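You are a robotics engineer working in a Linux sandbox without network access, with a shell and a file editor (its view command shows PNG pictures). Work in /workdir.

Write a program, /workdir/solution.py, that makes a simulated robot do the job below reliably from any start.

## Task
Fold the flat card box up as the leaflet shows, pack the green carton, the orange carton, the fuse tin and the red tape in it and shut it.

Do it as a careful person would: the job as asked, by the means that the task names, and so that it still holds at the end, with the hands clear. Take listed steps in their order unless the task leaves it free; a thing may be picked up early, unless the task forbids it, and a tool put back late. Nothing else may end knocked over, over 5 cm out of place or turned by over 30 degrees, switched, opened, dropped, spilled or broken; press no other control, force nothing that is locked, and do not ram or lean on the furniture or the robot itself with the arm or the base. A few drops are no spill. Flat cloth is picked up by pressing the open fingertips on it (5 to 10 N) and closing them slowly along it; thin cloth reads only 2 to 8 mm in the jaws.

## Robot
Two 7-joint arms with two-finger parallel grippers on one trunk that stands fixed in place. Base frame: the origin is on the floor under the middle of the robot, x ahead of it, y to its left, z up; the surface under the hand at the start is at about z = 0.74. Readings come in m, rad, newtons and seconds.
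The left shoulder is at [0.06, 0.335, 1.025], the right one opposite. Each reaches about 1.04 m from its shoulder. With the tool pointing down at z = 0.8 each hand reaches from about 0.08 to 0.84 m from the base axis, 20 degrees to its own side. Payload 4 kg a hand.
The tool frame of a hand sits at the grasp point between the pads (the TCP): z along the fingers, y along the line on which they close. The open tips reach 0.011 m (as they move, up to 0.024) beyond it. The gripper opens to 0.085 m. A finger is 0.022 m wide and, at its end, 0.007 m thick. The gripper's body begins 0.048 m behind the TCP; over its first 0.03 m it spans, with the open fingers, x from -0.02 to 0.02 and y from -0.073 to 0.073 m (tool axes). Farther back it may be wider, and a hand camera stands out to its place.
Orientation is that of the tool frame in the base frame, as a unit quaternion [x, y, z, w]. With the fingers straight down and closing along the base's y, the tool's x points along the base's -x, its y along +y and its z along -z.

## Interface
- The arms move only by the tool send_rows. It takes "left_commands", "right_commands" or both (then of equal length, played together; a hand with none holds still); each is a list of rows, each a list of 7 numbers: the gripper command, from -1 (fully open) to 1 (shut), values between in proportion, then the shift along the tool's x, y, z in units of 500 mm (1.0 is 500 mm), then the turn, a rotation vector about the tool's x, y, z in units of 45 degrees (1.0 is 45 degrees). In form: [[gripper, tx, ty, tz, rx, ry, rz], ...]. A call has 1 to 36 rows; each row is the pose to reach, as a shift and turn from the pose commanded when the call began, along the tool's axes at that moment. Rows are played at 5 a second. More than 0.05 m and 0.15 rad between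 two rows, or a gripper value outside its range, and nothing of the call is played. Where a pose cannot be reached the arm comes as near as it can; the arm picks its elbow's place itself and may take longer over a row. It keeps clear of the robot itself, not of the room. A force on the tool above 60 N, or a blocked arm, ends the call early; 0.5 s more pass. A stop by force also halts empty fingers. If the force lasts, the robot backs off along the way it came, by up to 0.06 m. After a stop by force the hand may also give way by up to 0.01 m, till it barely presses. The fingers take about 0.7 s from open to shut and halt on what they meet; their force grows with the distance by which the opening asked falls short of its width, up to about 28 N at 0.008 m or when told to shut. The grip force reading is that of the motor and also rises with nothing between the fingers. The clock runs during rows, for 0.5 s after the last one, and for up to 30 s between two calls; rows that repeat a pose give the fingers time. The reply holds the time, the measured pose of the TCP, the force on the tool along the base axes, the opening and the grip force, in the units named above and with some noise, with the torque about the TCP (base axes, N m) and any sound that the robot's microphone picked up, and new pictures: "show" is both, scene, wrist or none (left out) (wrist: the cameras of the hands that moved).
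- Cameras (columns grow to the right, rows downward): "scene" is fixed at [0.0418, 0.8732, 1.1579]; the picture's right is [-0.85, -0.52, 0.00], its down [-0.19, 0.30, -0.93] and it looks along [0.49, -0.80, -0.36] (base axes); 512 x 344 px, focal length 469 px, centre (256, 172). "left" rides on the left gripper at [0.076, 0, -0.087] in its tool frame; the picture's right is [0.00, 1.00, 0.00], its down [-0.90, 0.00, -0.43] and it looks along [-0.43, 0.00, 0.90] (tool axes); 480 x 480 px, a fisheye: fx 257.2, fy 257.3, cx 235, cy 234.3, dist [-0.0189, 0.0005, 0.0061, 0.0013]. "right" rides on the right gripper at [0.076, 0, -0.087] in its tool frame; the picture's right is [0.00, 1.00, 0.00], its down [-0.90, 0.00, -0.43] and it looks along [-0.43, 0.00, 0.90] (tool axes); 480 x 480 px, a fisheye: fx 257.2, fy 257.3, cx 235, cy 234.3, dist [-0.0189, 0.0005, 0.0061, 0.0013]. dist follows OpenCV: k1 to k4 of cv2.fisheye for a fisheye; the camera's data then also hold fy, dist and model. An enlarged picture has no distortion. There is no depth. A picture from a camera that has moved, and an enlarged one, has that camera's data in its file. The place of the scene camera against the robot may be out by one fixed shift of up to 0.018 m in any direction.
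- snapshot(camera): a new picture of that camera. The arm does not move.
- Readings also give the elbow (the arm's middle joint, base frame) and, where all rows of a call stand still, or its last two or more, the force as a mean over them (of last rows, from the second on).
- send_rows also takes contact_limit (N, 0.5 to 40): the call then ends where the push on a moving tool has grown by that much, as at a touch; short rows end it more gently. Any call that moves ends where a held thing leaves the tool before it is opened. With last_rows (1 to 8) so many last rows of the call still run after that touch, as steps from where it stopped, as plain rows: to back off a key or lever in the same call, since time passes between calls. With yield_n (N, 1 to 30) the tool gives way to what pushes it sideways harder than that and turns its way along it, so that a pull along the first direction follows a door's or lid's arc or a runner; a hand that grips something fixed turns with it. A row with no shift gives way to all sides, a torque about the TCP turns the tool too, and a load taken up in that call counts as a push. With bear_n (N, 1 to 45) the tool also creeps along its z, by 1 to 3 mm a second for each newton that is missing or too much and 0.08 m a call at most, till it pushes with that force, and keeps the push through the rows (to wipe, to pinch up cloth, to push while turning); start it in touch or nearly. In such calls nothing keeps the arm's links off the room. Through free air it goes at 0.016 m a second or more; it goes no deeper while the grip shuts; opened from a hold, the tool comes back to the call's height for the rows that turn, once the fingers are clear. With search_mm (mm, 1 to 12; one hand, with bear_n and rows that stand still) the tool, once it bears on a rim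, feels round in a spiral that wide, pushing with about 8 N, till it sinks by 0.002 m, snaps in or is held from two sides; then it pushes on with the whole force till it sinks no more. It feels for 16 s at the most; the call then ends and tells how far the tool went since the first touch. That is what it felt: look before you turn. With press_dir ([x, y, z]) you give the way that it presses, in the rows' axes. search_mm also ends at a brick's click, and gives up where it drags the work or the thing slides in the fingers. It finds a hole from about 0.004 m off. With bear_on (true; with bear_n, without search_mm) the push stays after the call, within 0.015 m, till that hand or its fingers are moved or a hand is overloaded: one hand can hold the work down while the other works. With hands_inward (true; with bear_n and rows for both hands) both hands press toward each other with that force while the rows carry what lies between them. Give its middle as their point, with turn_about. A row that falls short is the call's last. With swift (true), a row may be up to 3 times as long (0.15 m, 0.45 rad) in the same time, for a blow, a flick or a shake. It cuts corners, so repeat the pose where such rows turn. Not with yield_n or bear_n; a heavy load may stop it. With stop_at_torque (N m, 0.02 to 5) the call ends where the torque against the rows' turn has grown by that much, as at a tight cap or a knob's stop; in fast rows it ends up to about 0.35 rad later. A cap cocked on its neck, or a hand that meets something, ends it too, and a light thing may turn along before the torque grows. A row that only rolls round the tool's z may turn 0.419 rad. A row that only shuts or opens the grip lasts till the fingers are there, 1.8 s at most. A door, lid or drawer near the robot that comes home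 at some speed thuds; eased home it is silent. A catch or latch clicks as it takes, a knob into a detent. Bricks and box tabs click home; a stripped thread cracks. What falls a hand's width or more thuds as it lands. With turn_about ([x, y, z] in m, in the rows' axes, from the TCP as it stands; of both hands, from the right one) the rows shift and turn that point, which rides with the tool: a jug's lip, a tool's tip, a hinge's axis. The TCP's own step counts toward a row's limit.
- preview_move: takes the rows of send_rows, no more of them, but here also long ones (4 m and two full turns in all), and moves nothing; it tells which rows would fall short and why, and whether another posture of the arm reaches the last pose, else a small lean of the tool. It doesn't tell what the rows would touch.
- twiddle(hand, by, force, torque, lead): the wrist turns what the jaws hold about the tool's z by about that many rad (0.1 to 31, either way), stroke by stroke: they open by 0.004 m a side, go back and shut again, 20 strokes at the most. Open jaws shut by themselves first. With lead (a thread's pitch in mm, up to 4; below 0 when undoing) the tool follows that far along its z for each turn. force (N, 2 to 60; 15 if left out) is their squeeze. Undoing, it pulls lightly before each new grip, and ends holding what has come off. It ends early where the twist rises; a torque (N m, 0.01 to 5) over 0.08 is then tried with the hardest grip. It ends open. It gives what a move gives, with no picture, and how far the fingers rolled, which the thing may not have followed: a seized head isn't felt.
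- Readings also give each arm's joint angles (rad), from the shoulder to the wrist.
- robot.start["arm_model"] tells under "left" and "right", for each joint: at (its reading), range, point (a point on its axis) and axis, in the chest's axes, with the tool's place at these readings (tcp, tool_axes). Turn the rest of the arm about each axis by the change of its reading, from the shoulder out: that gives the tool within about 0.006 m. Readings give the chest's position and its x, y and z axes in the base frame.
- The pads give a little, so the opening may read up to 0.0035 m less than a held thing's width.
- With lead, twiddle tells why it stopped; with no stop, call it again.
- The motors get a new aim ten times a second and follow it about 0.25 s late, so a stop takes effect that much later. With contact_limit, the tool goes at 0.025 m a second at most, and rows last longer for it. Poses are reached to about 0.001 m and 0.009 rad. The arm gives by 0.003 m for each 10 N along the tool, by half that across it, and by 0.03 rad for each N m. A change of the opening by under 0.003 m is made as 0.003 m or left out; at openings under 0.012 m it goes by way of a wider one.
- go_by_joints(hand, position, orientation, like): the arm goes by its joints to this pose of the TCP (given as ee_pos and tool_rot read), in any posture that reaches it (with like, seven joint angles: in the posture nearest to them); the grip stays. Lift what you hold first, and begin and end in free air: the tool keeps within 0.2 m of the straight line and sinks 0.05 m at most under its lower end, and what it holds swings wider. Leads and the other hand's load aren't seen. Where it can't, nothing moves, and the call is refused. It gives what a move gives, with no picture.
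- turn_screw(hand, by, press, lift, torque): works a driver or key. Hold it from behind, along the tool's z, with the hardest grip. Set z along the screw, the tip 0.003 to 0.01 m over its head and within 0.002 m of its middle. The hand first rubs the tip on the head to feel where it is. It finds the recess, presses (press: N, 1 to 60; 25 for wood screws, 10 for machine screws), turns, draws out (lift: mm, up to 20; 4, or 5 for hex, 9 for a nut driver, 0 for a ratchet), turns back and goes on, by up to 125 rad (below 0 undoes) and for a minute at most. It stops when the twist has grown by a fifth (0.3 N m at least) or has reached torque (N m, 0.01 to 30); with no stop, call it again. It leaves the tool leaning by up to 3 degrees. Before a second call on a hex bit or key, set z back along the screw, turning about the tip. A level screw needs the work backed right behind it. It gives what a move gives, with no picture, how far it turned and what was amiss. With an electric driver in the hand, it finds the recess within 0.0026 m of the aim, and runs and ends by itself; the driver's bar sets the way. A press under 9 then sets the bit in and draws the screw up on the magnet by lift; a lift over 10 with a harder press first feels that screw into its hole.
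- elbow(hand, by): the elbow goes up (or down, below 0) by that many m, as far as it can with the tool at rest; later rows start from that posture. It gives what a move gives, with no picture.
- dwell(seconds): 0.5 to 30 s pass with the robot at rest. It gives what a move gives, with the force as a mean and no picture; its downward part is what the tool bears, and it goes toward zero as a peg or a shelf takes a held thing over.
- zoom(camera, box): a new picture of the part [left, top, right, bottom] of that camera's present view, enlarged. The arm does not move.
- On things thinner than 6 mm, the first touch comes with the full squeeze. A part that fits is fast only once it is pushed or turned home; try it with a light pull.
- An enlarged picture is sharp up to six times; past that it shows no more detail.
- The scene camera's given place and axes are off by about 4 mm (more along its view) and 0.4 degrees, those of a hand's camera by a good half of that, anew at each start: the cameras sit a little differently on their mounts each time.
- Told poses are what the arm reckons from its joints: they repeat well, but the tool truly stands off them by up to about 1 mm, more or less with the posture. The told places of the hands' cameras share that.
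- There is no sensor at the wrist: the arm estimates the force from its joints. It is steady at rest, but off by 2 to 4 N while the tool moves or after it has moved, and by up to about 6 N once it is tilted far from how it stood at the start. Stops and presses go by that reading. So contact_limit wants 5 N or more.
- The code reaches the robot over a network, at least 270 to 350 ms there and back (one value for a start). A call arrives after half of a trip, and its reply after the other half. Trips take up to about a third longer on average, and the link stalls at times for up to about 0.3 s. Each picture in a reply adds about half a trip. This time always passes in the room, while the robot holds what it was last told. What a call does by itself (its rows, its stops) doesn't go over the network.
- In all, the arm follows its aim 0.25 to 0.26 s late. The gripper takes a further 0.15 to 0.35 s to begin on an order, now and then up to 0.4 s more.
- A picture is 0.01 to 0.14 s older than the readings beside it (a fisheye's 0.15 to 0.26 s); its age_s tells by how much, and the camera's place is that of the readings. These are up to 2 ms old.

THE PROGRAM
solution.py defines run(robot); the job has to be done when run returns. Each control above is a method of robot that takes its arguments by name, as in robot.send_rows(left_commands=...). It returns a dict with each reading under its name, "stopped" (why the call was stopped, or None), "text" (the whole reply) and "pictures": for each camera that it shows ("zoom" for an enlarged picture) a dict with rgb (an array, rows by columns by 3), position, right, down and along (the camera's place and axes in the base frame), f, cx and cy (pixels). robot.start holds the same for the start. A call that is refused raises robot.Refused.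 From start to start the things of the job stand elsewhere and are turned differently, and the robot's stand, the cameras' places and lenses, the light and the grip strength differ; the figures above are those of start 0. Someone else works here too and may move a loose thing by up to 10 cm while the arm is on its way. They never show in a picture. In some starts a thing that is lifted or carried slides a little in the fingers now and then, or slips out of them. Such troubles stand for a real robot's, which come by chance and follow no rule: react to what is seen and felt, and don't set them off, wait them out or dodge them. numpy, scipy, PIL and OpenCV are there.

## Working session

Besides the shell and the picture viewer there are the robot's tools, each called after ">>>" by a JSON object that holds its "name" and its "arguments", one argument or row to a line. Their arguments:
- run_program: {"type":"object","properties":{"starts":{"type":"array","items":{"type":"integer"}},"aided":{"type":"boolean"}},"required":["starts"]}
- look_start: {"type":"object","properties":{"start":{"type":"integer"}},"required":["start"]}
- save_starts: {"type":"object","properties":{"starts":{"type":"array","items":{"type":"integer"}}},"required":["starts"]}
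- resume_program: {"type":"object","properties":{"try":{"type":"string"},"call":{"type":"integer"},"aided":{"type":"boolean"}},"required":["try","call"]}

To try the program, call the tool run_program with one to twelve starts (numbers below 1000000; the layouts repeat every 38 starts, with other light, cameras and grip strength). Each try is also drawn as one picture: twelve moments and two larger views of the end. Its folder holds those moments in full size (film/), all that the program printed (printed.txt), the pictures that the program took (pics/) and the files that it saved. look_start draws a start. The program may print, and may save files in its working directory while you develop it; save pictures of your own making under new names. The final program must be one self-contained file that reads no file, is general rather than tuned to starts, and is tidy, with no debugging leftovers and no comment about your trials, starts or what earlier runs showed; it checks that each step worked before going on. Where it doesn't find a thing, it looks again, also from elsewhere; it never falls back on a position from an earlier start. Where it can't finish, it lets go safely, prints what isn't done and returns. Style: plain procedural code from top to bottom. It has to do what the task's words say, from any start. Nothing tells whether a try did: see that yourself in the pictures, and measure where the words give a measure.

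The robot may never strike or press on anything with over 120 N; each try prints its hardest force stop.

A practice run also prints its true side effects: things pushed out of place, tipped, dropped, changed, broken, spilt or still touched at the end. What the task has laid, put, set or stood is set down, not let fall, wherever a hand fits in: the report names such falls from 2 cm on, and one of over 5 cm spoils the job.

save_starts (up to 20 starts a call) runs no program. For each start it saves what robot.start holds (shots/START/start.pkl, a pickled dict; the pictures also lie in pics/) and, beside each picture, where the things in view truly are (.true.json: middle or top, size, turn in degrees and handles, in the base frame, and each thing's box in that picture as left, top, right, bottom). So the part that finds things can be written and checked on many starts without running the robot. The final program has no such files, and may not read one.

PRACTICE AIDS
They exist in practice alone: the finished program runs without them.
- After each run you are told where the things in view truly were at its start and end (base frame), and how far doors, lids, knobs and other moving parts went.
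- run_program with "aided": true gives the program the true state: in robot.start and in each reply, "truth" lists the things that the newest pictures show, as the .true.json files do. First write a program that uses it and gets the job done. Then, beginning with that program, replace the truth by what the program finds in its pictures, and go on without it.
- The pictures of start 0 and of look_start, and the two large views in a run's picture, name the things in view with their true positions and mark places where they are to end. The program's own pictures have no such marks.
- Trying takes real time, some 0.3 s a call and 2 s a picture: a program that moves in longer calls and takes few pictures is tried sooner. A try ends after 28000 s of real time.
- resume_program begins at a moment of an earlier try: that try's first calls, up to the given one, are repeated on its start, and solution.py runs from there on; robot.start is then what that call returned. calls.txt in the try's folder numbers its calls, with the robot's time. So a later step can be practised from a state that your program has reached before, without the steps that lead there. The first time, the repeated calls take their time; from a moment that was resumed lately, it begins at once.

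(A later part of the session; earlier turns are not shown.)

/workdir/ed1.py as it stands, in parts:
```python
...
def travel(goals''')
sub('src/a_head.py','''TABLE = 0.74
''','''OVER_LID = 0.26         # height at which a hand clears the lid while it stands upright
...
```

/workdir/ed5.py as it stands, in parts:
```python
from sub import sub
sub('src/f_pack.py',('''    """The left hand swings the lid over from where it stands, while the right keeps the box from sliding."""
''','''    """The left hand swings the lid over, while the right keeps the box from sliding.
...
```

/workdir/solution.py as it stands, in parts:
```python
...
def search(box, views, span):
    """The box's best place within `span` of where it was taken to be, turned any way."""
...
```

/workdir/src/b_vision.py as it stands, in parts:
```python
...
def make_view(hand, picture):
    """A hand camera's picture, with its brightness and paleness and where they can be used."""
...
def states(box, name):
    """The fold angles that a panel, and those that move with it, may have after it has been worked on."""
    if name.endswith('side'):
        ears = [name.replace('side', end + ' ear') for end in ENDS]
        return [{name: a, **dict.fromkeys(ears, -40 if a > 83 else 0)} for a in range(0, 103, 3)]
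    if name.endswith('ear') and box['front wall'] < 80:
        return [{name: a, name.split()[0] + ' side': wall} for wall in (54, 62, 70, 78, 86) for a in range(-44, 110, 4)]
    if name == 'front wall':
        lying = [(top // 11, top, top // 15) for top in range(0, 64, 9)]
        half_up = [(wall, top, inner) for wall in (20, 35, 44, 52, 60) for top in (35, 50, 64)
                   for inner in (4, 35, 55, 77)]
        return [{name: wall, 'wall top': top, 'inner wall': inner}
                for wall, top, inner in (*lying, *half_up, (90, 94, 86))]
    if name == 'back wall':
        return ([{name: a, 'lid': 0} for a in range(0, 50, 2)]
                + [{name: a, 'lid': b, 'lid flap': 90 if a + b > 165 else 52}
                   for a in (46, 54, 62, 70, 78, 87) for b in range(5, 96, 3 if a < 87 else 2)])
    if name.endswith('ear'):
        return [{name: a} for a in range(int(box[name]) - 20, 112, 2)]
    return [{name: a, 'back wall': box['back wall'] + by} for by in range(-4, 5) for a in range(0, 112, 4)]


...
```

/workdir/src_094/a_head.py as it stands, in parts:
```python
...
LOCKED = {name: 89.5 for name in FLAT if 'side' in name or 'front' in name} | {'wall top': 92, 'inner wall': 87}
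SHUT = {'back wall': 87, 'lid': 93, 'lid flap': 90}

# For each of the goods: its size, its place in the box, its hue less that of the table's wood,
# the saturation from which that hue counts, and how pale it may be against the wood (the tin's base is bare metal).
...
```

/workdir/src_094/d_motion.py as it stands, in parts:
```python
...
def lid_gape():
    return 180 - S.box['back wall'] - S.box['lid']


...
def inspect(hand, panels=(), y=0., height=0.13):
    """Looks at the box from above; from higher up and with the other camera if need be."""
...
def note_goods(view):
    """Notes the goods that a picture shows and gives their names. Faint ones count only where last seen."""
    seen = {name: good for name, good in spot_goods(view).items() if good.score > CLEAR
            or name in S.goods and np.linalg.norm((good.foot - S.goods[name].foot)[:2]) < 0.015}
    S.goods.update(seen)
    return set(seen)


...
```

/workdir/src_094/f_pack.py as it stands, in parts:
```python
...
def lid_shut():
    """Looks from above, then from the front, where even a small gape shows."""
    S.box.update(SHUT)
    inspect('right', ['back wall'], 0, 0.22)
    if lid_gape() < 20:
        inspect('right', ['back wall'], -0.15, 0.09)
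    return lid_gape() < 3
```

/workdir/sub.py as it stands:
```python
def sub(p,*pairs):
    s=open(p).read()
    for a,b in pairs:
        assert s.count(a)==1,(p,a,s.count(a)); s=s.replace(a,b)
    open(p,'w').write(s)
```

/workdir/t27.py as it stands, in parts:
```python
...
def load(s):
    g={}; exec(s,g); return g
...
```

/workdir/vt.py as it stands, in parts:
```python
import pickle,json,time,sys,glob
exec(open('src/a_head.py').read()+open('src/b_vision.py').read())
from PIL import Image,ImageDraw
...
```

```bash
cd /workdir; cat sub.py; cat > ed7.py <<'E'
from sub import sub
sub('src/a_head.py',("SHUT = {'back wall': 87, 'lid': 93, 'lid flap': 90}\n","SHUT = {'back wall': 87, 'lid': 93, 'lid flap': 90}\nSPRUNG_OPEN = {'back wall': 50, 'lid': 54, 'lid flap': 52}\n"))
sub('src/b_vision.py',("    if name.endswith('ear'):\n        return [{name: a} for a in range(int","    if name == 'lid':\n        return [{name: a, 'lid flap': 90 if a > 78 else 52} for a in range(51, 96, 2)]\n    if name.endswith('ear'):\n        return [{name: a} for a in range(int"))
sub('src/f_pack.py',('''    """Looks from above, then from the front, where even a small gape shows."""
    S.box.update(SHUT)
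    inspect('right', ['back wall'], 0, 0.22)
    if lid_gape() < 20:
        inspect('right', ['back wall'], -0.15, 0.09)
    return lid_gape() < 3
''','''    """Looks from above, where the lid must hide the goods, then from the front, where even a small gape shows."""
    S.box.update(SHUT)
    view = inspect('right', ['back wall'], 0, 0.22)
    if lid_gape() < 20:
        S.box.update(SPRUNG_OPEN if note_goods(view) else SHUT)
    if lid_gape() < 20:
        inspect('right', ['lid'], -0.15, 0.09)
    return lid_gape() < 2
'''))
E
python3 ed7.py; ./final.sh; cat > t34.py <<'E'
import pickle,numpy as np, solution as s
S=s.S
def test(run,ns):
    L=[pickle.load(open(f'runs/{run}/look{n:03d}.pkl','rb')) for n in ns]; it=iter(L)
    S.mount_error=L[0]['mount']; S.box={**L[0]['prior'],'on lid':0}; S.goods={}
    s.hover=lambda *a,**k:None
    def tv(h):
        l=next(it); return s.make_view(l['hand'],l['pic'])
    s.take_view=tv
    r=s.lid_shut(); print(run,ns,r,round(S.box['back wall']),round(S.box['lid']),'true',round(L[0]['truth']['back wall']),round(L[0]['truth']['lid']))
test('094_start35',(48,49)); test('094_start35',(50,51)); test('094_start29',(48,49)); test('080_start2110',(60,61)); test('080_start2110',(49,)); test('050_start30',(201,202)); test('080_start2801',(58,59))
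E
python3 t34.py
```

```text
def sub(p,*pairs):
    s=open(p).read()
    for a,b in pairs:
        assert s.count(a)==1,(p,a,s.count(a)); s=s.replace(a,b)
    open(p,'w').write(s)
1409 solution.py
094_start35 (48, 49) True 87 94 true 87 92
094_start35 (50, 51) True 87 94 true 87 94
094_start29 (48, 49) True 87 95 true 87 92
080_start2110 (60, 61) False 50 54 true 53 57
080_start2110 (49,) False 78 34 true 53 55
050_start30 (201, 202) False 87 79 true 86 81
080_start2801 (58, 59) True 87 95 true 87 92
```

```bash
cd /workdir; python3 - <<'E'
import ast,re
src=open('solution.py').read(); t=ast.parse(src)
names=[n.name for n in t.body if isinstance(n,(ast.FunctionDef,ast.ClassDef))]+[x.id for n in t.body if isinstance(n,ast.Assign) for tg in n.targets for x in ast.walk(tg) if isinstance(x,ast.Name)]
print('unused:',[n for n in names if len(re.findall(r'\b'+n+r'\b',src))<2])
print('suspect:',[l for l in src.split('\n') if re.search(r'probe|truth|open\(|pickle|log\(|TODO|debug|start \d|run \d',l) and 'np.log' not in l])
print([l for l in src.split('\n') if '#' in l and not l.startswith('# ---')])
E
grep -n "print(" solution.py; cp solution.py solution_run095.py; rm -rf src_095; cp -r src src_095
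python3 -c "
print([(s,s%38) for s in (7011,7090,7170,7249,7329,7408,7487,7566,7645,7724,7803,7882)])
print(sorted(s%38 for s in (4563,4641,4720,4799,4877,4956,5035,5114,5193,5272,5351,5429,6084,6162,6239,6317,6396,6474,6551,6629,6706,6785,6863,6940)))"; ls runs | grep ^094
```

```text
unused: ['run']
suspect: []
['WRIST = 0.334           # from the shut fingertips to the middle of the wrist', 'REACH = (0.27, 0.7)     # from the shoulder to the middle of the wrist, at the least and at the most', 'STROKE = 0.085          # widest opening of the jaws', 'WORK_X = 0.52           # how far ahead of the robot the box is folded', 'OVER_LID = 0.26         # height at which a hand clears the lid while it stands upright', 'OVER_SLOPE = 0.18       # and the lid or the tray while the back wall has sprung back', 'CARD = 0.0027           # thickness of the card', 'SQUEEZE = 0.0035        # by how much the opening asked falls short of the width of the goods', '# Panel: (panel it hangs on, way it points when flat, place of its crease along that way,', '# outline in the flat blank, beginning with the crease).', "# For each of the goods: its size, its place in the box, its hue less that of the table's wood,", "# the saturation from which that hue counts, and how pale it may be against the wood (the tin's base is bare metal).", 'FAINT, CLEAR = 0.37, 0.6    # scores of a match that needs a second look and of one that does not', 'S = SimpleNamespace()   # the robot, its last reply, and what is known about the box', '        # The fingers may have stuck high on the edge; a second sweep, begun clear of it, reaches the full angle.', '        # The box may rock back onto its floor by itself, so the lid is let up slowly.']
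1406:        print('The box is folded, packed and shut.')
1409:        print(f'Not done: {", ".join(undone)} ({trouble}).')
[(7011, 19), (7090, 22), (7170, 26), (7249, 29), (7329, 33), (7408, 36), (7487, 1), (7566, 4), (7645, 7), (7724, 10), (7803, 13), (7882, 16)]
[3, 4, 5, 6, 7, 8, 9, 11, 12, 13, 14, 15, 16, 17, 18, 19, 21, 22, 23, 24, 25, 28, 31, 33]
094_start13
094_start17
094_start2110
094_start25
094_start29
094_start30
094_start35
094_start52
094_start5272
094_start6162
094_start6396
094_start770
```

>>> {"name": "run_program", "arguments": {
  "starts": [7030,7070,7148,7227,7305,7387,7467,7546,7626,7708,7786,7865]
}}

```text
start 7030: the program ran to its end; ended at 981 s after 400 calls; force stops 0; side effects: none; picture: runs/095_start7030/film.png
truly, at the start (base frame, m): flat card box middle [0.536, 0.192, 0.741], turned -12.0 degrees; green carton middle [0.474, -0.293, 0.765], turned -124.0 degrees; flat card box inside top [0.537, 0.194, 0.743], turned -12.0 degrees; orange carton middle [0.404, -0.246, 0.763], turned -124.0 degrees; fuse tin middle [0.539, -0.196, 0.761], turned 146.0 degrees; red tape middle [0.469, -0.149, 0.76], turned 146.0 degrees; flat card box left side middle [0.42, 0.217, 0.741], turned to 0.0 degrees (shut 90.0, open 0.0); flat card box back wall middle [0.558, 0.294, 0.741], turned to -0.0 degrees (shut 90.0, open 0.0); flat card box front wall middle [0.515, 0.09, 0.741], turned to -0.0 degrees (shut 90.0, open 0.0); flat card box left back ear middle [0.441, 0.318, 0.741], turned to 0.0 degrees (shut 90.0, open 0.0); flat card box wall top middle [0.51, 0.065, 0.741], turned to -0.0 degrees (shut 90.0, open 0.0); flat card box left front ear middle [0.398, 0.112, 0.741], turned to -0.0 degrees (shut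 90.0, open 0.0); flat card box right side middle [0.653, 0.168, 0.741], turned to 0.0 degrees (shut 90.0, open 0.0); flat card box inner wall middle [0.504, 0.04, 0.741], turned to 0.0 degrees (shut 90.0, open 0.0); small goods board middle [0.473, -0.218, 0.745], turned 146.0 degrees; flat card box right back ear middle [0.674, 0.269, 0.741], turned to 0.0 degrees (shut 90.0, open 0.0)
truly, at the end (base frame, m): flat card box middle [0.516, 0.042, 0.741], turned 1.0 degrees; flat card box inside top [0.516, 0.044, 0.743], turned 1.0 degrees; flat card box wall top middle [0.517, -0.036, 0.786], turned to 93.6 degrees (shut 90.0, open 0.0); flat card box lid flap middle [0.517, -0.028, 0.769], turned to 86.9 degrees (shut 90.0, open 0.0); flat card box front wall middle [0.517, -0.039, 0.764], turned to 89.4 degrees (shut 90.0, open 0.0); flat card box inner wall middle [0.517, -0.032, 0.764], turned to 85.5 degrees (shut 90.0, open 0.0); flat card box lid middle [0.516, 0.05, 0.787], turned to 92.5 degrees (shut 90.0, open 0.0); flat card box right lid wing middle [0.605, 0.049, 0.77], turned to 97.7 degrees (shut 90.0, open 0.0); flat card box left lid wing middle [0.426, 0.045, 0.77], turned to 97.9 degrees (shut 90.0, open 0.0); flat card box right side middle [0.612, 0.045, 0.764], turned to 89.6 degrees (shut 90.0, open 0.0); flat card box left side middle [0.419, 0.04, 0.764], turned to 89.7 degrees (shut 90.0, open 0.0); small goods board middle [0.473, -0.218, 0.745], turned 146.0 degrees; flat card box back wall middle [0.514, 0.125, 0.764], turned to 87.2 degrees (shut 90.0, open 0.0); flat card box right back ear middle [0.585, 0.122, 0.764], turned to 89.4 degrees (shut 90.0, open 0.0); flat card box left back ear middle [0.443, 0.119, 0.764], turned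 to 89.4 degrees (shut 90.0, open 0.0); blue t-shirt middle [0.702, 0.635, 0.786], its own corners (two of the hem, then the upper outer ends) [[0.66, 0.537, 0.742], [0.678, 0.568, 0.741], [0.742, 0.538, 0.77], [0.728, 0.539, 0.744]], the middle of its top edge [0.724, 0.693, 0.819], 12% lying open
truly, parts that move: flat card box left side turns from 90 (shut) to 0 (open) degrees: 0 at the start, 0 to 161.4 on the way, 89.7 at the end; flat card box back wall turns from 90 (shut) to 0 (open) degrees: -0 at the start, -0.1 to 90.7 on the way, 87.2 at the end; flat card box front wall turns from 90 (shut) to 0 (open) degrees: -0 at the start, -0 to 90.6 on the way, 89.4 at the end; flat card box left back ear turns from 90 (shut) to 0 (open) degrees: 0 at the start, -78.9 to 172 on the way, 89.4 at the end; flat card box wall top turns from 90 (shut) to 0 (open) degrees: -0 at the start, -0 to 118.8 on the way, 93.6 at the end; flat card box left front ear turns from 90 (shut) to 0 (open) degrees: -0 at the start, -78.9 to 165 on the way, 89.6 at the end; flat card box right side turns from 90 (shut) to 0 (open) degrees: 0 at the start, 0 to 160.1 on the way, 89.6 at the end; flat card box inner wall turns from 90 (shut) to 0 (open) degrees: 0 at the start, 0 to 106.7 on the way, 85.5 at the end
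The box is folded, packed and shut.

start 7070: the program ran to its end; ended at 875 s after 360 calls; force stops 0; side effects: none; picture: runs/095_start7070/film.png
truly, at the start (base frame, m): flat card box middle [0.487, 0.085, 0.741], turned 47.0 degrees; green carton middle [0.436, -0.254, 0.765], turned -55.0 degrees; flat card box inside top [0.486, 0.086, 0.743], turned 47.0 degrees; orange carton middle [0.367, -0.302, 0.763], turned -55.0 degrees; fuse tin middle [0.369, -0.158, 0.761], turned -145.0 degrees; red tape middle [0.3, -0.206, 0.76], turned -145.0 degrees; flat card box right side middle [0.569, 0.171, 0.741], turned to 0.0 degrees (shut 90.0, open 0.0); flat card box front wall middle [0.563, 0.013, 0.741], turned to -0.0 degrees (shut 90.0, open 0.0); flat card box right front ear middle [0.646, 0.098, 0.741], turned to -0.0 degrees (shut 90.0, open 0.0); flat card box wall top middle [0.582, -0.005, 0.741], turned to -0.0 degrees (shut 90.0, open 0.0); flat card box back wall middle [0.411, 0.156, 0.741], turned to -0.0 degrees (shut 90.0, open 0.0); flat card box right back ear middle [0.493, 0.242, 0.741], turned to 0.0 degrees (shut 90.0, open 0.0); flat card box inner wall middle [0.601, -0.022, 0.741], turned to 0.0 degrees (shut 90.0, open 0.0); flat card box left side middle [0.406, -0.002, 0.741], turned to 0.0 degrees (shut 90.0, open 0.0); flat card box left front ear middle [0.483, -0.075, 0.741], turned to -0.0 degrees (shut 90.0, open 0.0); flat card box left back ear middle [0.33, 0.069, 0.741], turned to 0.0 degrees (shut 90.0, open 0.0)
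truly, at the end (base frame, m): flat card box middle [0.516, 0.04, 0.741], turned 1.0 degrees; flat card box inside top [0.516, 0.041, 0.743], turned 1.0 degrees; flat card box wall top middle [0.518, -0.039, 0.786], turned to 91.8 degrees (shut 90.0, open 0.0); flat card box lid flap middle [0.518, -0.031, 0.77], turned to 87.1 degrees (shut 90.0, open 0.0); flat card box front wall middle [0.518, -0.042, 0.764], turned to 89.3 degrees (shut 90.0, open 0.0); flat card box inner wall middle [0.518, -0.035, 0.764], turned to 87.3 degrees (shut 90.0, open 0.0); flat card box lid middle [0.516, 0.047, 0.787], turned to 92.3 degrees (shut 90.0, open 0.0); flat card box right lid wing middle [0.606, 0.046, 0.77], turned to 97.8 degrees (shut 90.0, open 0.0); flat card box left lid wing middle [0.426, 0.041, 0.77], turned to 97.8 degrees (shut 90.0, open 0.0); flat card box right side middle [0.613, 0.042, 0.764], turned to 89.4 degrees (shut 90.0, open 0.0); flat card box left side middle [0.419, 0.037, 0.764], turned to 89.4 degrees (shut 90.0, open 0.0); flat card box back wall middle [0.514, 0.122, 0.764], turned to 87.2 degrees (shut 90.0, open 0.0); flat card box right back ear middle [0.585, 0.12, 0.764], turned to 89.3 degrees (shut 90.0, open 0.0); flat card box left back ear middle [0.443, 0.116, 0.764], turned to 89.3 degrees (shut 90.0, open 0.0); small goods board middle [0.366, -0.227, 0.745], turned -145.0 degrees; box leaflet middle [0.86, 0.064, 0.873], turned -101.0 degrees
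truly, parts that move: flat card box right side turns from 90 (shut) to 0 (open) degrees: 0 at the start, 0 to 159.2 on the way, 89.4 at the end; flat card box front wall turns from 90 (shut) to 0 (open) degrees: -0 at the start, -0 to 90.6 on the way, 89.3 at the end; flat card box right front ear turns from 90 (shut) to 0 (open) degrees: -0 at the start, -72.3 to 161.9 on the way, 89.6 at the end; flat card box wall top turns from 90 (shut) to 0 (open) degrees: -0 at the start, -0 to 118.1 on the way, 91.8 at the end; flat card box back wall turns from 90 (shut) to 0 (open) degrees: -0 at the start, -0.1 to 90.7 on the way, 87.2 at the end; flat card box right back ear turns from 90 (shut) to 0 (open) degrees: 0 at the start, -72.2 to 172 on the way, 89.3 at the end; flat card box inner wall turns from 90 (shut) to 0 (open) degrees: 0 at the start, -0.6 to 107.9 on the way, 87.3 at the end; flat card box left side turns from 90 (shut) to 0 (open) degrees: 0 at the start, 0 to 160.7 on the way, 89.4 at the end
The box is folded, packed and shut.

start 7148: the program ran to its end; ended at 922 s after 376 calls; force stops 0; side effects: none; picture: runs/095_start7148/film.png
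truly, at the start (base frame, m): flat card box middle [0.39, 0.139, 0.741], turned -46.0 degrees; green carton middle [0.408, -0.304, 0.765], turned -66.0 degrees; flat card box inside top [0.391, 0.141, 0.743], turned -46.0 degrees; orange carton middle [0.331, -0.338, 0.763], turned -66.0 degrees; fuse tin middle [0.362, -0.197, 0.761], turned -156.0 degrees; red tape middle [0.285, -0.23, 0.76], turned -156.0 degrees; flat card box right side middle [0.472, 0.053, 0.741], turned to 0.0 degrees (shut 90.0, open 0.0); flat card box right front ear middle [0.394, -0.02, 0.741], turned to -0.0 degrees (shut 90.0, open 0.0); flat card box right back ear middle [0.547, 0.125, 0.741], turned to 0.0 degrees (shut 90.0, open 0.0); small goods board middle [0.345, -0.264, 0.745], turned -156.0 degrees; box leaflet middle [0.862, -0.026, 0.873], turned -84.0 degrees; flat card box right lid wing middle [0.615, 0.202, 0.741], turned to 0.0 degrees (shut 90.0, open 0.0); flat card box front wall middle [0.314, 0.068, 0.741], turned to -0.0 degrees (shut 90.0, open 0.0); flat card box back wall middle [0.465, 0.211, 0.741], turned to -0.0 degrees (shut 90.0, open 0.0); flat card box wall top middle [0.295, 0.05, 0.741], turned to -0.0 degrees (shut 90.0, open 0.0); flat card box inner wall middle [0.277, 0.032, 0.741], turned to 0.0 degrees (shut 90.0, open 0.0)
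truly, at the end (base frame, m): flat card box middle [0.514, 0.03, 0.741], turned 2.0 degrees; flat card box inside top [0.514, 0.031, 0.743], turned 2.0 degrees; flat card box wall top middle [0.516, -0.049, 0.786], turned to 93.6 degrees (shut 90.0, open 0.0); flat card box lid flap middle [0.516, -0.041, 0.769], turned to 87.0 degrees (shut 90.0, open 0.0); flat card box front wall middle [0.516, -0.052, 0.764], turned to 89.4 degrees (shut 90.0, open 0.0); flat card box inner wall middle [0.516, -0.045, 0.764], turned to 85.5 degrees (shut 90.0, open 0.0); flat card box lid middle [0.514, 0.037, 0.787], turned to 92.4 degrees (shut 90.0, open 0.0); flat card box right lid wing middle [0.603, 0.036, 0.77], turned to 97.7 degrees (shut 90.0, open 0.0); flat card box left lid wing middle [0.424, 0.031, 0.77], turned to 98.2 degrees (shut 90.0, open 0.0); flat card box right side middle [0.61, 0.032, 0.764], turned to 89.7 degrees (shut 90.0, open 0.0); flat card box left side middle [0.417, 0.027, 0.764], turned to 89.7 degrees (shut 90.0, open 0.0); flat card box back wall middle [0.512, 0.112, 0.764], turned to 87.2 degrees (shut 90.0, open 0.0); flat card box right back ear middle [0.583, 0.11, 0.764], turned to 89.4 degrees (shut 90.0, open 0.0); flat card box left back ear middle [0.441, 0.106, 0.764], turned to 89.4 degrees (shut 90.0, open 0.0); small goods board middle [0.345, -0.264, 0.745], turned -156.0 degrees; blue t-shirt middle [0.602, 0.585, 0.786], its own corners (two of the hem, then the upper outer ends) [[0.56, 0.487, 0.742], [0.578, 0.518, 0.741], [0.642, 0.488, 0.77], [0.628, 0.489, 0.744]], the middle of its top edge [0.624, 0.643, 0.819], 12% lying open
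truly, parts that move: flat card box right side turns from 90 (shut) to 0 (open) degrees: 0 at the start, 0 to 160.7 on the way, 89.7 at the end; flat card box right front ear turns from 90 (shut) to 0 (open) degrees: -0 at the start, -78.2 to 167 on the way, 89.6 at the end; flat card box right back ear turns from 90 (shut) to 0 (open) degrees: 0 at the start, -78.2 to 172 on the way, 89.4 at the end; flat card box right lid wing turns from 90 (shut) to 0 (open) degrees: 0 at the start, 0 to 172 on the way, 97.7 at the end; flat card box front wall turns from 90 (shut) to 0 (open) degrees: -0 at the start, -0 to 90.7 on the way, 89.4 at the end; flat card box back wall turns from 90 (shut) to 0 (open) degrees: -0 at the start, -0.1 to 90.7 on the way, 87.2 at the end; flat card box wall top turns from 90 (shut) to 0 (open) degrees: -0 at the start, -0 to 120.1 on the way, 93.6 at the end; flat card box inner wall turns from 90 (shut) to 0 (open) degrees: 0 at the start, 0 to 109.1 on the way, 85.5 at the end
The box is folded, packed and shut.

start 7227: the program ran to its end; ended at 999 s after 403 calls; force stops 0; side effects: none; picture: runs/095_start7227/film.png
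truly, at the start (base frame, m): flat card box middle [0.497, 0.106, 0.741], turned -22.0 degrees; green carton middle [0.345, -0.217, 0.765], turned 143.0 degrees; flat card box inside top [0.498, 0.108, 0.743], turned -22.0 degrees; orange carton middle [0.395, -0.15, 0.763], turned 143.0 degrees; fuse tin middle [0.438, -0.288, 0.761], turned 53.0 degrees; red tape middle [0.489, -0.221, 0.76], turned 53.0 degrees; flat card box right side middle [0.607, 0.061, 0.741], turned to 0.0 degrees (shut 90.0, open 0.0); small goods board middle [0.419, -0.221, 0.745], turned 53.0 degrees; flat card box front wall middle [0.458, 0.01, 0.741], turned to -0.0 degrees (shut 90.0, open 0.0); flat card box right front ear middle [0.567, -0.038, 0.741], turned to -0.0 degrees (shut 90.0, open 0.0); flat card box back wall middle [0.537, 0.203, 0.741], turned to -0.0 degrees (shut 90.0, open 0.0); flat card box wall top middle [0.448, -0.014, 0.741], turned to -0.0 degrees (shut 90.0, open 0.0); flat card box right back ear middle [0.647, 0.157, 0.741], turned to 0.0 degrees (shut 90.0, open 0.0); flat card box inner wall middle [0.438, -0.037, 0.741], turned to 0.0 degrees (shut 90.0, open 0.0); flat card box left side middle [0.387, 0.152, 0.741], turned to 0.0 degrees (shut 90.0, open 0.0); flat card box left front ear middle [0.347, 0.053, 0.741], turned to -0.0 degrees (shut 90.0, open 0.0)
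truly, at the end (base frame, m): flat card box middle [0.515, 0.043, 0.741], turned 1.0 degrees; flat card box inside top [0.515, 0.045, 0.743], turned 1.0 degrees; flat card box wall top middle [0.517, -0.035, 0.786], turned to 92.3 degrees (shut 90.0, open 0.0); flat card box lid flap middle [0.517, -0.027, 0.769], turned to 87.1 degrees (shut 90.0, open 0.0); flat card box front wall middle [0.517, -0.038, 0.764], turned to 89.4 degrees (shut 90.0, open 0.0); flat card box inner wall middle [0.517, -0.031, 0.764], turned to 86.8 degrees (shut 90.0, open 0.0); flat card box lid middle [0.515, 0.05, 0.787], turned to 92.4 degrees (shut 90.0, open 0.0); flat card box left lid wing middle [0.426, 0.046, 0.77], turned to 98.2 degrees (shut 90.0, open 0.0); flat card box right lid wing middle [0.605, 0.049, 0.77], turned to 98.2 degrees (shut 90.0, open 0.0); flat card box left side middle [0.419, 0.042, 0.764], turned to 89.5 degrees (shut 90.0, open 0.0); flat card box right side middle [0.612, 0.045, 0.764], turned to 89.5 degrees (shut 90.0, open 0.0); small goods board middle [0.419, -0.221, 0.745], turned 53.0 degrees; flat card box back wall middle [0.514, 0.126, 0.764], turned to 87.2 degrees (shut 90.0, open 0.0); flat card box left back ear middle [0.443, 0.121, 0.764], turned to 89.3 degrees (shut 90.0, open 0.0); flat card box right back ear middle [0.585, 0.123, 0.764], turned to 89.3 degrees (shut 90.0, open 0.0); blue t-shirt middle [0.652, 0.635, 0.786], its own corners (two of the hem, then the upper outer ends) [[0.61, 0.537, 0.742], [0.628, 0.568, 0.741], [0.692, 0.538, 0.77], [0.678, 0.539, 0.744]], the middle of its top edge [0.674, 0.693, 0.819], 12% lying open
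truly, parts that move: flat card box right side turns from 90 (shut) to 0 (open) degrees: 0 at the start, 0 to 160.7 on the way, 89.5 at the end; flat card box front wall turns from 90 (shut) to 0 (open) degrees: -0 at the start, -0 to 90.7 on the way, 89.4 at the end; flat card box right front ear turns from 90 (shut) to 0 (open) degrees: -0 at the start, -78 to 163 on the way, 89.6 at the end; flat card box back wall turns from 90 (shut) to 0 (open) degrees: -0 at the start, -0.2 to 90.7 on the way, 87.2 at the end; flat card box wall top turns from 90 (shut) to 0 (open) degrees: -0 at the start, -0 to 116.2 on the way, 92.3 at the end; flat card box right back ear turns from 90 (shut) to 0 (open) degrees: 0 at the start, -77.9 to 172 on the way, 89.3 at the end; flat card box inner wall turns from 90 (shut) to 0 (open) degrees: 0 at the start, 0 to 109.8 on the way, 86.8 at the end; flat card box left side turns from 90 (shut) to 0 (open) degrees: 0 at the start, 0 to 160.9 on the way, 89.5 at the end
The box is folded, packed and shut.

start 7305: the program ran to its end; ended at 864 s after 356 calls; force stops 0; side effects: none; picture: runs/095_start7305/film.png
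truly, at the start (base frame, m): flat card box middle [0.423, 0.152, 0.741], turned -100.0 degrees; green carton middle [0.318, -0.225, 0.765], turned 127.0 degrees; flat card box inside top [0.424, 0.152, 0.743], turned -100.0 degrees; orange carton middle [0.385, -0.174, 0.763], turned 127.0 degrees; fuse tin middle [0.389, -0.318, 0.761], turned 37.0 degrees; red tape middle [0.456, -0.267, 0.76], turned 37.0 degrees; small goods board middle [0.389, -0.249, 0.745], turned 37.0 degrees; flat card box back wall middle [0.525, 0.134, 0.741], turned to -0.0 degrees (shut 90.0, open 0.0); flat card box right back ear middle [0.505, 0.017, 0.741], turned to 0.0 degrees (shut 90.0, open 0.0); flat card box lid middle [0.623, 0.118, 0.741], turned to 0.0 degrees (shut 90.0, open 0.0); flat card box right lid wing middle [0.608, 0.01, 0.741], turned to 0.0 degrees (shut 90.0, open 0.0); flat card box right side middle [0.403, 0.034, 0.741], turned to 0.0 degrees (shut 90.0, open 0.0); flat card box left back ear middle [0.545, 0.252, 0.741], turned to 0.0 degrees (shut 90.0, open 0.0); flat card box left lid wing middle [0.644, 0.225, 0.741], turned to 0.0 degrees (shut 90.0, open 0.0); flat card box lid flap middle [0.716, 0.102, 0.741], turned to 0.0 degrees (shut 90.0, open 0.0); flat card box left side middle [0.443, 0.269, 0.741], turned to 0.0 degrees (shut 90.0, open 0.0)
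truly, at the end (base frame, m): flat card box middle [0.512, 0.028, 0.741], turned 1.0 degrees; flat card box inside top [0.512, 0.03, 0.743], turned 1.0 degrees; flat card box wall top middle [0.514, -0.05, 0.786], turned to 92.5 degrees (shut 90.0, open 0.0); flat card box front wall middle [0.514, -0.053, 0.764], turned to 89.4 degrees (shut 90.0, open 0.0); flat card box lid flap middle [0.514, -0.042, 0.769], turned to 86.8 degrees (shut 90.0, open 0.0); flat card box inner wall middle [0.514, -0.046, 0.764], turned to 86.6 degrees (shut 90.0, open 0.0); flat card box lid middle [0.512, 0.036, 0.787], turned to 92.7 degrees (shut 90.0, open 0.0); flat card box right lid wing middle [0.602, 0.035, 0.77], turned to 97.7 degrees (shut 90.0, open 0.0); flat card box left lid wing middle [0.423, 0.031, 0.77], turned to 98.0 degrees (shut 90.0, open 0.0); flat card box right side middle [0.609, 0.031, 0.764], turned to 89.5 degrees (shut 90.0, open 0.0); flat card box left side middle [0.416, 0.026, 0.764], turned to 89.5 degrees (shut 90.0, open 0.0); flat card box back wall middle [0.51, 0.111, 0.764], turned to 87.2 degrees (shut 90.0, open 0.0); flat card box right back ear middle [0.582, 0.109, 0.764], turned to 89.4 degrees (shut 90.0, open 0.0); flat card box left back ear middle [0.439, 0.105, 0.764], turned to 89.4 degrees (shut 90.0, open 0.0); small goods board middle [0.389, -0.249, 0.745], turned 38.0 degrees; blue t-shirt middle [0.603, 0.634, 0.786], its own corners (two of the hem, then the upper outer ends) [[0.561, 0.536, 0.742], [0.579, 0.568, 0.741], [0.642, 0.537, 0.77], [0.629, 0.538, 0.744]], the middle of its top edge [0.624, 0.693, 0.819], 12% lying open
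truly, parts that move: flat card box back wall turns from 90 (shut) to 0 (open) degrees: -0 at the start, -0 to 90.7 on the way, 87.2 at the end; flat card box right back ear turns from 90 (shut) to 0 (open) degrees: 0 at the start, -70.5 to 172 on the way, 89.4 at the end; flat card box lid turns from 90 (shut) to 0 (open) degrees: 0 at the start, -0.4 to 92.7 on the way, 92.7 at the end; flat card box right lid wing turns from 90 (shut) to 0 (open) degrees: 0 at the start, 0 to 172 on the way, 97.7 at the end; flat card box right side turns from 90 (shut) to 0 (open) degrees: 0 at the start, 0 to 158.7 on the way, 89.5 at the end; flat card box left back ear turns from 90 (shut) to 0 (open) degrees: 0 at the start, -77.6 to 172 on the way, 89.4 at the end; flat card box left lid wing turns from 90 (shut) to 0 (open) degrees: 0 at the start, 0 to 172 on the way, 98 at the end; flat card box lid flap turns from 90 (shut) to 0 (open) degrees: 0 at the start, 0 to 112.3 on the way, 86.8 at the end
The box is folded, packed and shut.

start 7387: the program ran to its end; ended at 927 s after 378 calls; force stops 0; side effects: none; picture: runs/095_start7387/film.png
truly, at the start (base frame, m): flat card box middle [0.519, 0.113, 0.741], turned -101.0 degrees; green carton middle [0.443, -0.214, 0.765], turned 48.0 degrees; flat card box inside top [0.521, 0.113, 0.743], turned -101.0 degrees; orange carton middle [0.506, -0.27, 0.763], turned 48.0 degrees; fuse tin middle [0.365, -0.301, 0.761], turned -42.0 degrees; red tape middle [0.428, -0.357, 0.76], turned -42.0 degrees; flat card box right front ear middle [0.392, 0.016, 0.741], turned to -0.0 degrees (shut 90.0, open 0.0); flat card box wall top middle [0.392, 0.138, 0.741], turned to -0.0 degrees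 (shut 90.0, open 0.0); flat card box front wall middle [0.417, 0.133, 0.741], turned to -0.0 degrees (shut 90.0, open 0.0); flat card box inner wall middle [0.367, 0.142, 0.741], turned to 0.0 degrees (shut 90.0, open 0.0); flat card box right side middle [0.497, -0.004, 0.741], turned to 0.0 degrees (shut 90.0, open 0.0); small goods board middle [0.433, -0.288, 0.745], turned -42.0 degrees; flat card box left front ear middle [0.437, 0.25, 0.741], turned to -0.0 degrees (shut 90.0, open 0.0); flat card box right back ear middle [0.599, -0.023, 0.741], turned to 0.0 degrees (shut 90.0, open 0.0); flat card box back wall middle [0.622, 0.094, 0.741], turned to -0.0 degrees (shut 90.0, open 0.0); flat card box left side middle [0.542, 0.23, 0.741], turned to 0.0 degrees (shut 90.0, open 0.0)
truly, at the end (base frame, m): flat card box middle [0.517, 0.03, 0.741], turned 1.0 degrees; flat card box inside top [0.517, 0.032, 0.743], turned 1.0 degrees; flat card box wall top middle [0.518, -0.048, 0.786], turned to 92.0 degrees (shut 90.0, open 0.0); flat card box front wall middle [0.518, -0.051, 0.764], turned to 89.3 degrees (shut 90.0, open 0.0); flat card box lid flap middle [0.518, -0.04, 0.769], turned to 86.9 degrees (shut 90.0, open 0.0); flat card box inner wall middle [0.518, -0.044, 0.764], turned to 87.1 degrees (shut 90.0, open 0.0); flat card box lid middle [0.517, 0.038, 0.787], turned to 92.6 degrees (shut 90.0, open 0.0); flat card box right lid wing middle [0.606, 0.036, 0.77], turned to 98.6 degrees (shut 90.0, open 0.0); flat card box left lid wing middle [0.427, 0.033, 0.77], turned to 98.5 degrees (shut 90.0, open 0.0); flat card box right side middle [0.613, 0.032, 0.764], turned to 89.4 degrees (shut 90.0, open 0.0); flat card box left side middle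 [0.42, 0.029, 0.764], turned to 89.4 degrees (shut 90.0, open 0.0); flat card box back wall middle [0.516, 0.113, 0.764], turned to 87.2 degrees (shut 90.0, open 0.0); flat card box right back ear middle [0.587, 0.11, 0.764], turned to 89.3 degrees (shut 90.0, open 0.0); flat card box left back ear middle [0.444, 0.108, 0.764], turned to 89.3 degrees (shut 90.0, open 0.0); small goods board middle [0.433, -0.288, 0.745], turned -42.0 degrees; blue t-shirt middle [0.653, 0.584, 0.786], its own corners (two of the hem, then the upper outer ends) [[0.611, 0.486, 0.742], [0.629, 0.518, 0.741], [0.692, 0.487, 0.77], [0.679, 0.488, 0.744]], the middle of its top edge [0.674, 0.643, 0.819], 12% lying open
truly, parts that move: flat card box right front ear turns from 90 (shut) to 0 (open) degrees: -0 at the start, -76.4 to 161.9 on the way, 89.6 at the end; flat card box wall top turns from 90 (shut) to 0 (open) degrees: -0 at the start, -0 to 116 on the way, 92 at the end; flat card box front wall turns from 90 (shut) to 0 (open) degrees: -0 at the start, -0 to 90.6 on the way, 89.3 at the end; flat card box inner wall turns from 90 (shut) to 0 (open) degrees: 0 at the start, 0 to 108.9 on the way, 87.1 at the end; flat card box right side turns from 90 (shut) to 0 (open) degrees: 0 at the start, 0 to 160.2 on the way, 89.4 at the end; flat card box left front ear turns from 90 (shut) to 0 (open) degrees: -0 at the start, -78.9 to 164.6 on the way, 89.6 at the end; flat card box right back ear turns from 90 (shut) to 0 (open) degrees: 0 at the start, -76.4 to 172 on the way, 89.3 at the end; flat card box back wall turns from 90 (shut) to 0 (open) degrees: -0 at the start, -0.2 to 90.7 on the way, 87.2 at the end
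The box is folded, packed and shut.

start 7467: the program ran to its end; ended at 885 s after 355 calls; force stops 0; side effects: none; picture: runs/095_start7467/film.png
truly, at the start (base frame, m): flat card box middle [0.499, 0.085, 0.741], turned -6.0 degrees; green carton middle [0.439, -0.375, 0.765], turned 176.0 degrees; flat card box inside top [0.499, 0.087, 0.743], turned -6.0 degrees; orange carton middle [0.445, -0.291, 0.763], turned 176.0 degrees; fuse tin middle [0.556, -0.382, 0.761], turned 86.0 degrees; red tape middle [0.562, -0.299, 0.76], turned 86.0 degrees; small goods board middle [0.504, -0.337, 0.745], turned 86.0 degrees; flat card box front wall middle [0.488, -0.019, 0.741], turned to -0.0 degrees (shut 90.0, open 0.0); flat card box right front ear middle [0.606, -0.034, 0.741], turned to -0.0 degrees (shut 90.0, open 0.0); flat card box wall top middle [0.485, -0.044, 0.741], turned to -0.0 degrees (shut 90.0, open 0.0); flat card box right side middle [0.617, 0.073, 0.741], turned to 0.0 degrees (shut 90.0, open 0.0); flat card box inner wall middle [0.483, -0.07, 0.741], turned to 0.0 degrees (shut 90.0, open 0.0); flat card box left front ear middle [0.369, -0.009, 0.741], turned to -0.0 degrees (shut 90.0, open 0.0); flat card box back wall middle [0.51, 0.189, 0.741], turned to -0.0 degrees (shut 90.0, open 0.0); flat card box left side middle [0.38, 0.097, 0.741], turned to 0.0 degrees (shut 90.0, open 0.0); flat card box right back ear middle [0.628, 0.176, 0.741], turned to 0.0 degrees (shut 90.0, open 0.0)
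truly, at the end (base frame, m): flat card box middle [0.512, 0.024, 0.741], turned 0.0 degrees; flat card box inside top [0.512, 0.026, 0.743], turned 0.0 degrees; flat card box wall top middle [0.512, -0.055, 0.786], turned to 93.6 degrees (shut 90.0, open 0.0); flat card box front wall middle [0.512, -0.058, 0.764], turned to 89.4 degrees (shut 90.0, open 0.0); flat card box lid flap middle [0.512, -0.046, 0.769], turned to 86.9 degrees (shut 90.0, open 0.0); flat card box inner wall middle [0.512, -0.051, 0.764], turned to 85.5 degrees (shut 90.0, open 0.0); flat card box lid middle [0.512, 0.031, 0.787], turned to 92.6 degrees (shut 90.0, open 0.0); flat card box left lid wing middle [0.423, 0.028, 0.77], turned to 98.5 degrees (shut 90.0, open 0.0); flat card box right lid wing middle [0.602, 0.028, 0.77], turned to 97.9 degrees (shut 90.0, open 0.0); flat card box left side middle [0.415, 0.024, 0.764], turned to 89.7 degrees (shut 90.0, open 0.0); flat card box right side middle [0.609, 0.024, 0.764], turned to 89.6 degrees (shut 90.0, open 0.0); flat card box back wall middle [0.512, 0.107, 0.764], turned to 87.2 degrees (shut 90.0, open 0.0); flat card box left back ear middle [0.441, 0.103, 0.764], turned to 89.4 degrees (shut 90.0, open 0.0); flat card box right back ear middle [0.584, 0.102, 0.764], turned to 89.4 degrees (shut 90.0, open 0.0); small goods board middle [0.504, -0.337, 0.745], turned 86.0 degrees; blue t-shirt middle [0.703, 0.534, 0.786], its own corners (two of the hem, then the upper outer ends) [[0.661, 0.436, 0.742], [0.679, 0.468, 0.741], [0.742, 0.437, 0.77], [0.729, 0.438, 0.744]], the middle of its top edge [0.724, 0.593, 0.819], 12% lying open
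truly, parts that move: flat card box front wall turns from 90 (shut) to 0 (open) degrees: -0 at the start, -0 to 90.6 on the way, 89.4 at the end; flat card box right front ear turns from 90 (shut) to 0 (open) degrees: -0 at the start, -74.1 to 160.5 on the way, 89.6 at the end; flat card box wall top turns from 90 (shut) to 0 (open) degrees: -0 at the start, -0 to 118.5 on the way, 93.6 at the end; flat card box right side turns from 90 (shut) to 0 (open) degrees: 0 at the start, 0 to 159.7 on the way, 89.6 at the end; flat card box inner wall turns from 90 (shut) to 0 (open) degrees: 0 at the start, 0 to 109 on the way, 85.5 at the end; flat card box left front ear turns from 90 (shut) to 0 (open) degrees: -0 at the start, -78.6 to 165.4 on the way, 89.6 at the end; flat card box back wall turns from 90 (shut) to 0 (open) degrees: -0 at the start, -0.2 to 90.7 on the way, 87.2 at the end; flat card box left side turns from 90 (shut) to 0 (open) degrees: 0 at the start, 0 to 160.9 on the way, 89.7 at the end
The box is folded, packed and shut.

start 7546: the program ran to its end; ended at 871 s after 358 calls; force stops 0; side effects: none; picture: runs/095_start7546/film.png
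truly, at the start (base frame, m): flat card box middle [0.371, 0.207, 0.741], turned -79.0 degrees; green carton middle [0.455, -0.118, 0.765], turned 2.0 degrees; flat card box inside top [0.373, 0.208, 0.743], turned -79.0 degrees; orange carton middle [0.458, -0.202, 0.763], turned 2.0 degrees; fuse tin middle [0.338, -0.122, 0.761], turned -88.0 degrees; red tape middle [0.341, -0.206, 0.76], turned -88.0 degrees; flat card box back wall middle [0.474, 0.227, 0.741], turned to -0.0 degrees (shut 90.0, open 0.0); flat card box lid middle [0.571, 0.246, 0.741], turned to 0.0 degrees (shut 90.0, open 0.0); flat card box left back ear middle [0.451, 0.344, 0.741], turned to 0.0 degrees (shut 90.0, open 0.0); flat card box right back ear middle [0.496, 0.11, 0.741], turned to 0.0 degrees (shut 90.0, open 0.0); flat card box left lid wing middle [0.553, 0.354, 0.741], turned to 0.0 degrees (shut 90.0, open 0.0); flat card box right lid wing middle [0.595, 0.139, 0.741], turned to 0.0 degrees (shut 90.0, open 0.0); small goods board middle [0.394, -0.162, 0.745], turned -88.0 degrees; flat card box left side middle [0.349, 0.324, 0.741], turned to 0.0 degrees (shut 90.0, open 0.0); flat card box right side middle [0.394, 0.09, 0.741], turned to 0.0 degrees (shut 90.0, open 0.0); flat card box lid flap middle [0.664, 0.264, 0.741], turned to 0.0 degrees (shut 90.0, open 0.0)
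truly, at the end (base frame, m): flat card box middle [0.517, 0.077, 0.741], turned 1.0 degrees; flat card box inside top [0.517, 0.079, 0.743], turned 1.0 degrees; flat card box wall top middle [0.518, -0.002, 0.786], turned to 92.6 degrees (shut 90.0, open 0.0); flat card box front wall middle [0.518, -0.005, 0.764], turned to 89.4 degrees (shut 90.0, open 0.0); flat card box lid flap middle [0.518, 0.007, 0.768], turned to 86.7 degrees (shut 90.0, open 0.0); flat card box inner wall middle [0.518, 0.002, 0.764], turned to 86.5 degrees (shut 90.0, open 0.0); flat card box lid middle [0.517, 0.084, 0.786], turned to 92.8 degrees (shut 90.0, open 0.0); flat card box right lid wing middle [0.606, 0.082, 0.769], turned to 97.8 degrees (shut 90.0, open 0.0); flat card box left lid wing middle [0.427, 0.08, 0.769], turned to 98.1 degrees (shut 90.0, open 0.0); flat card box right side middle [0.613, 0.078, 0.764], turned to 89.5 degrees (shut 90.0, open 0.0); flat card box left side middle [0.42, 0.076, 0.764], turned to 89.5 degrees (shut 90.0, open 0.0); small goods board middle [0.394, -0.162, 0.745], turned -88.0 degrees; flat card box back wall middle [0.516, 0.16, 0.764], turned to 87.2 degrees (shut 90.0, open 0.0); flat card box right back ear middle [0.587, 0.156, 0.764], turned to 89.4 degrees (shut 90.0, open 0.0); flat card box left back ear middle [0.444, 0.154, 0.764], turned to 89.4 degrees (shut 90.0, open 0.0); blue t-shirt middle [0.603, 0.634, 0.786], its own corners (two of the hem, then the upper outer ends) [[0.561, 0.536, 0.742], [0.579, 0.568, 0.741], [0.642, 0.537, 0.77], [0.629, 0.538, 0.744]], the middle of its top edge [0.624, 0.693, 0.819], 12% lying open
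truly, parts that move: flat card box back wall turns from 90 (shut) to 0 (open) degrees: -0 at the start, -0.2 to 90.8 on the way, 87.2 at the end; flat card box lid turns from 90 (shut) to 0 (open) degrees: 0 at the start, -0.4 to 92.8 on the way, 92.8 at the end; flat card box left back ear turns from 90 (shut) to 0 (open) degrees: 0 at the start, -77.7 to 172 on the way, 89.4 at the end; flat card box right back ear turns from 90 (shut) to 0 (open) degrees: 0 at the start, -71.1 to 172 on the way, 89.4 at the end; flat card box left lid wing turns from 90 (shut) to 0 (open) degrees: 0 at the start, 0 to 172 on the way, 98.1 at the end; flat card box right lid wing turns from 90 (shut) to 0 (open) degrees: 0 at the start, 0 to 172 on the way, 97.8 at the end; flat card box left side turns from 90 (shut) to 0 (open) degrees: 0 at the start, 0 to 160.6 on the way, 89.5 at the end; flat card box right side turns from 90 (shut) to 0 (open) degrees: 0 at the start, 0 to 158.9 on the way, 89.5 at the end
The box is folded, packed and shut.

start 7626: the program ran to its end; ended at 878 s after 356 calls; force stops 0; side effects: none; picture: runs/095_start7626/film.png
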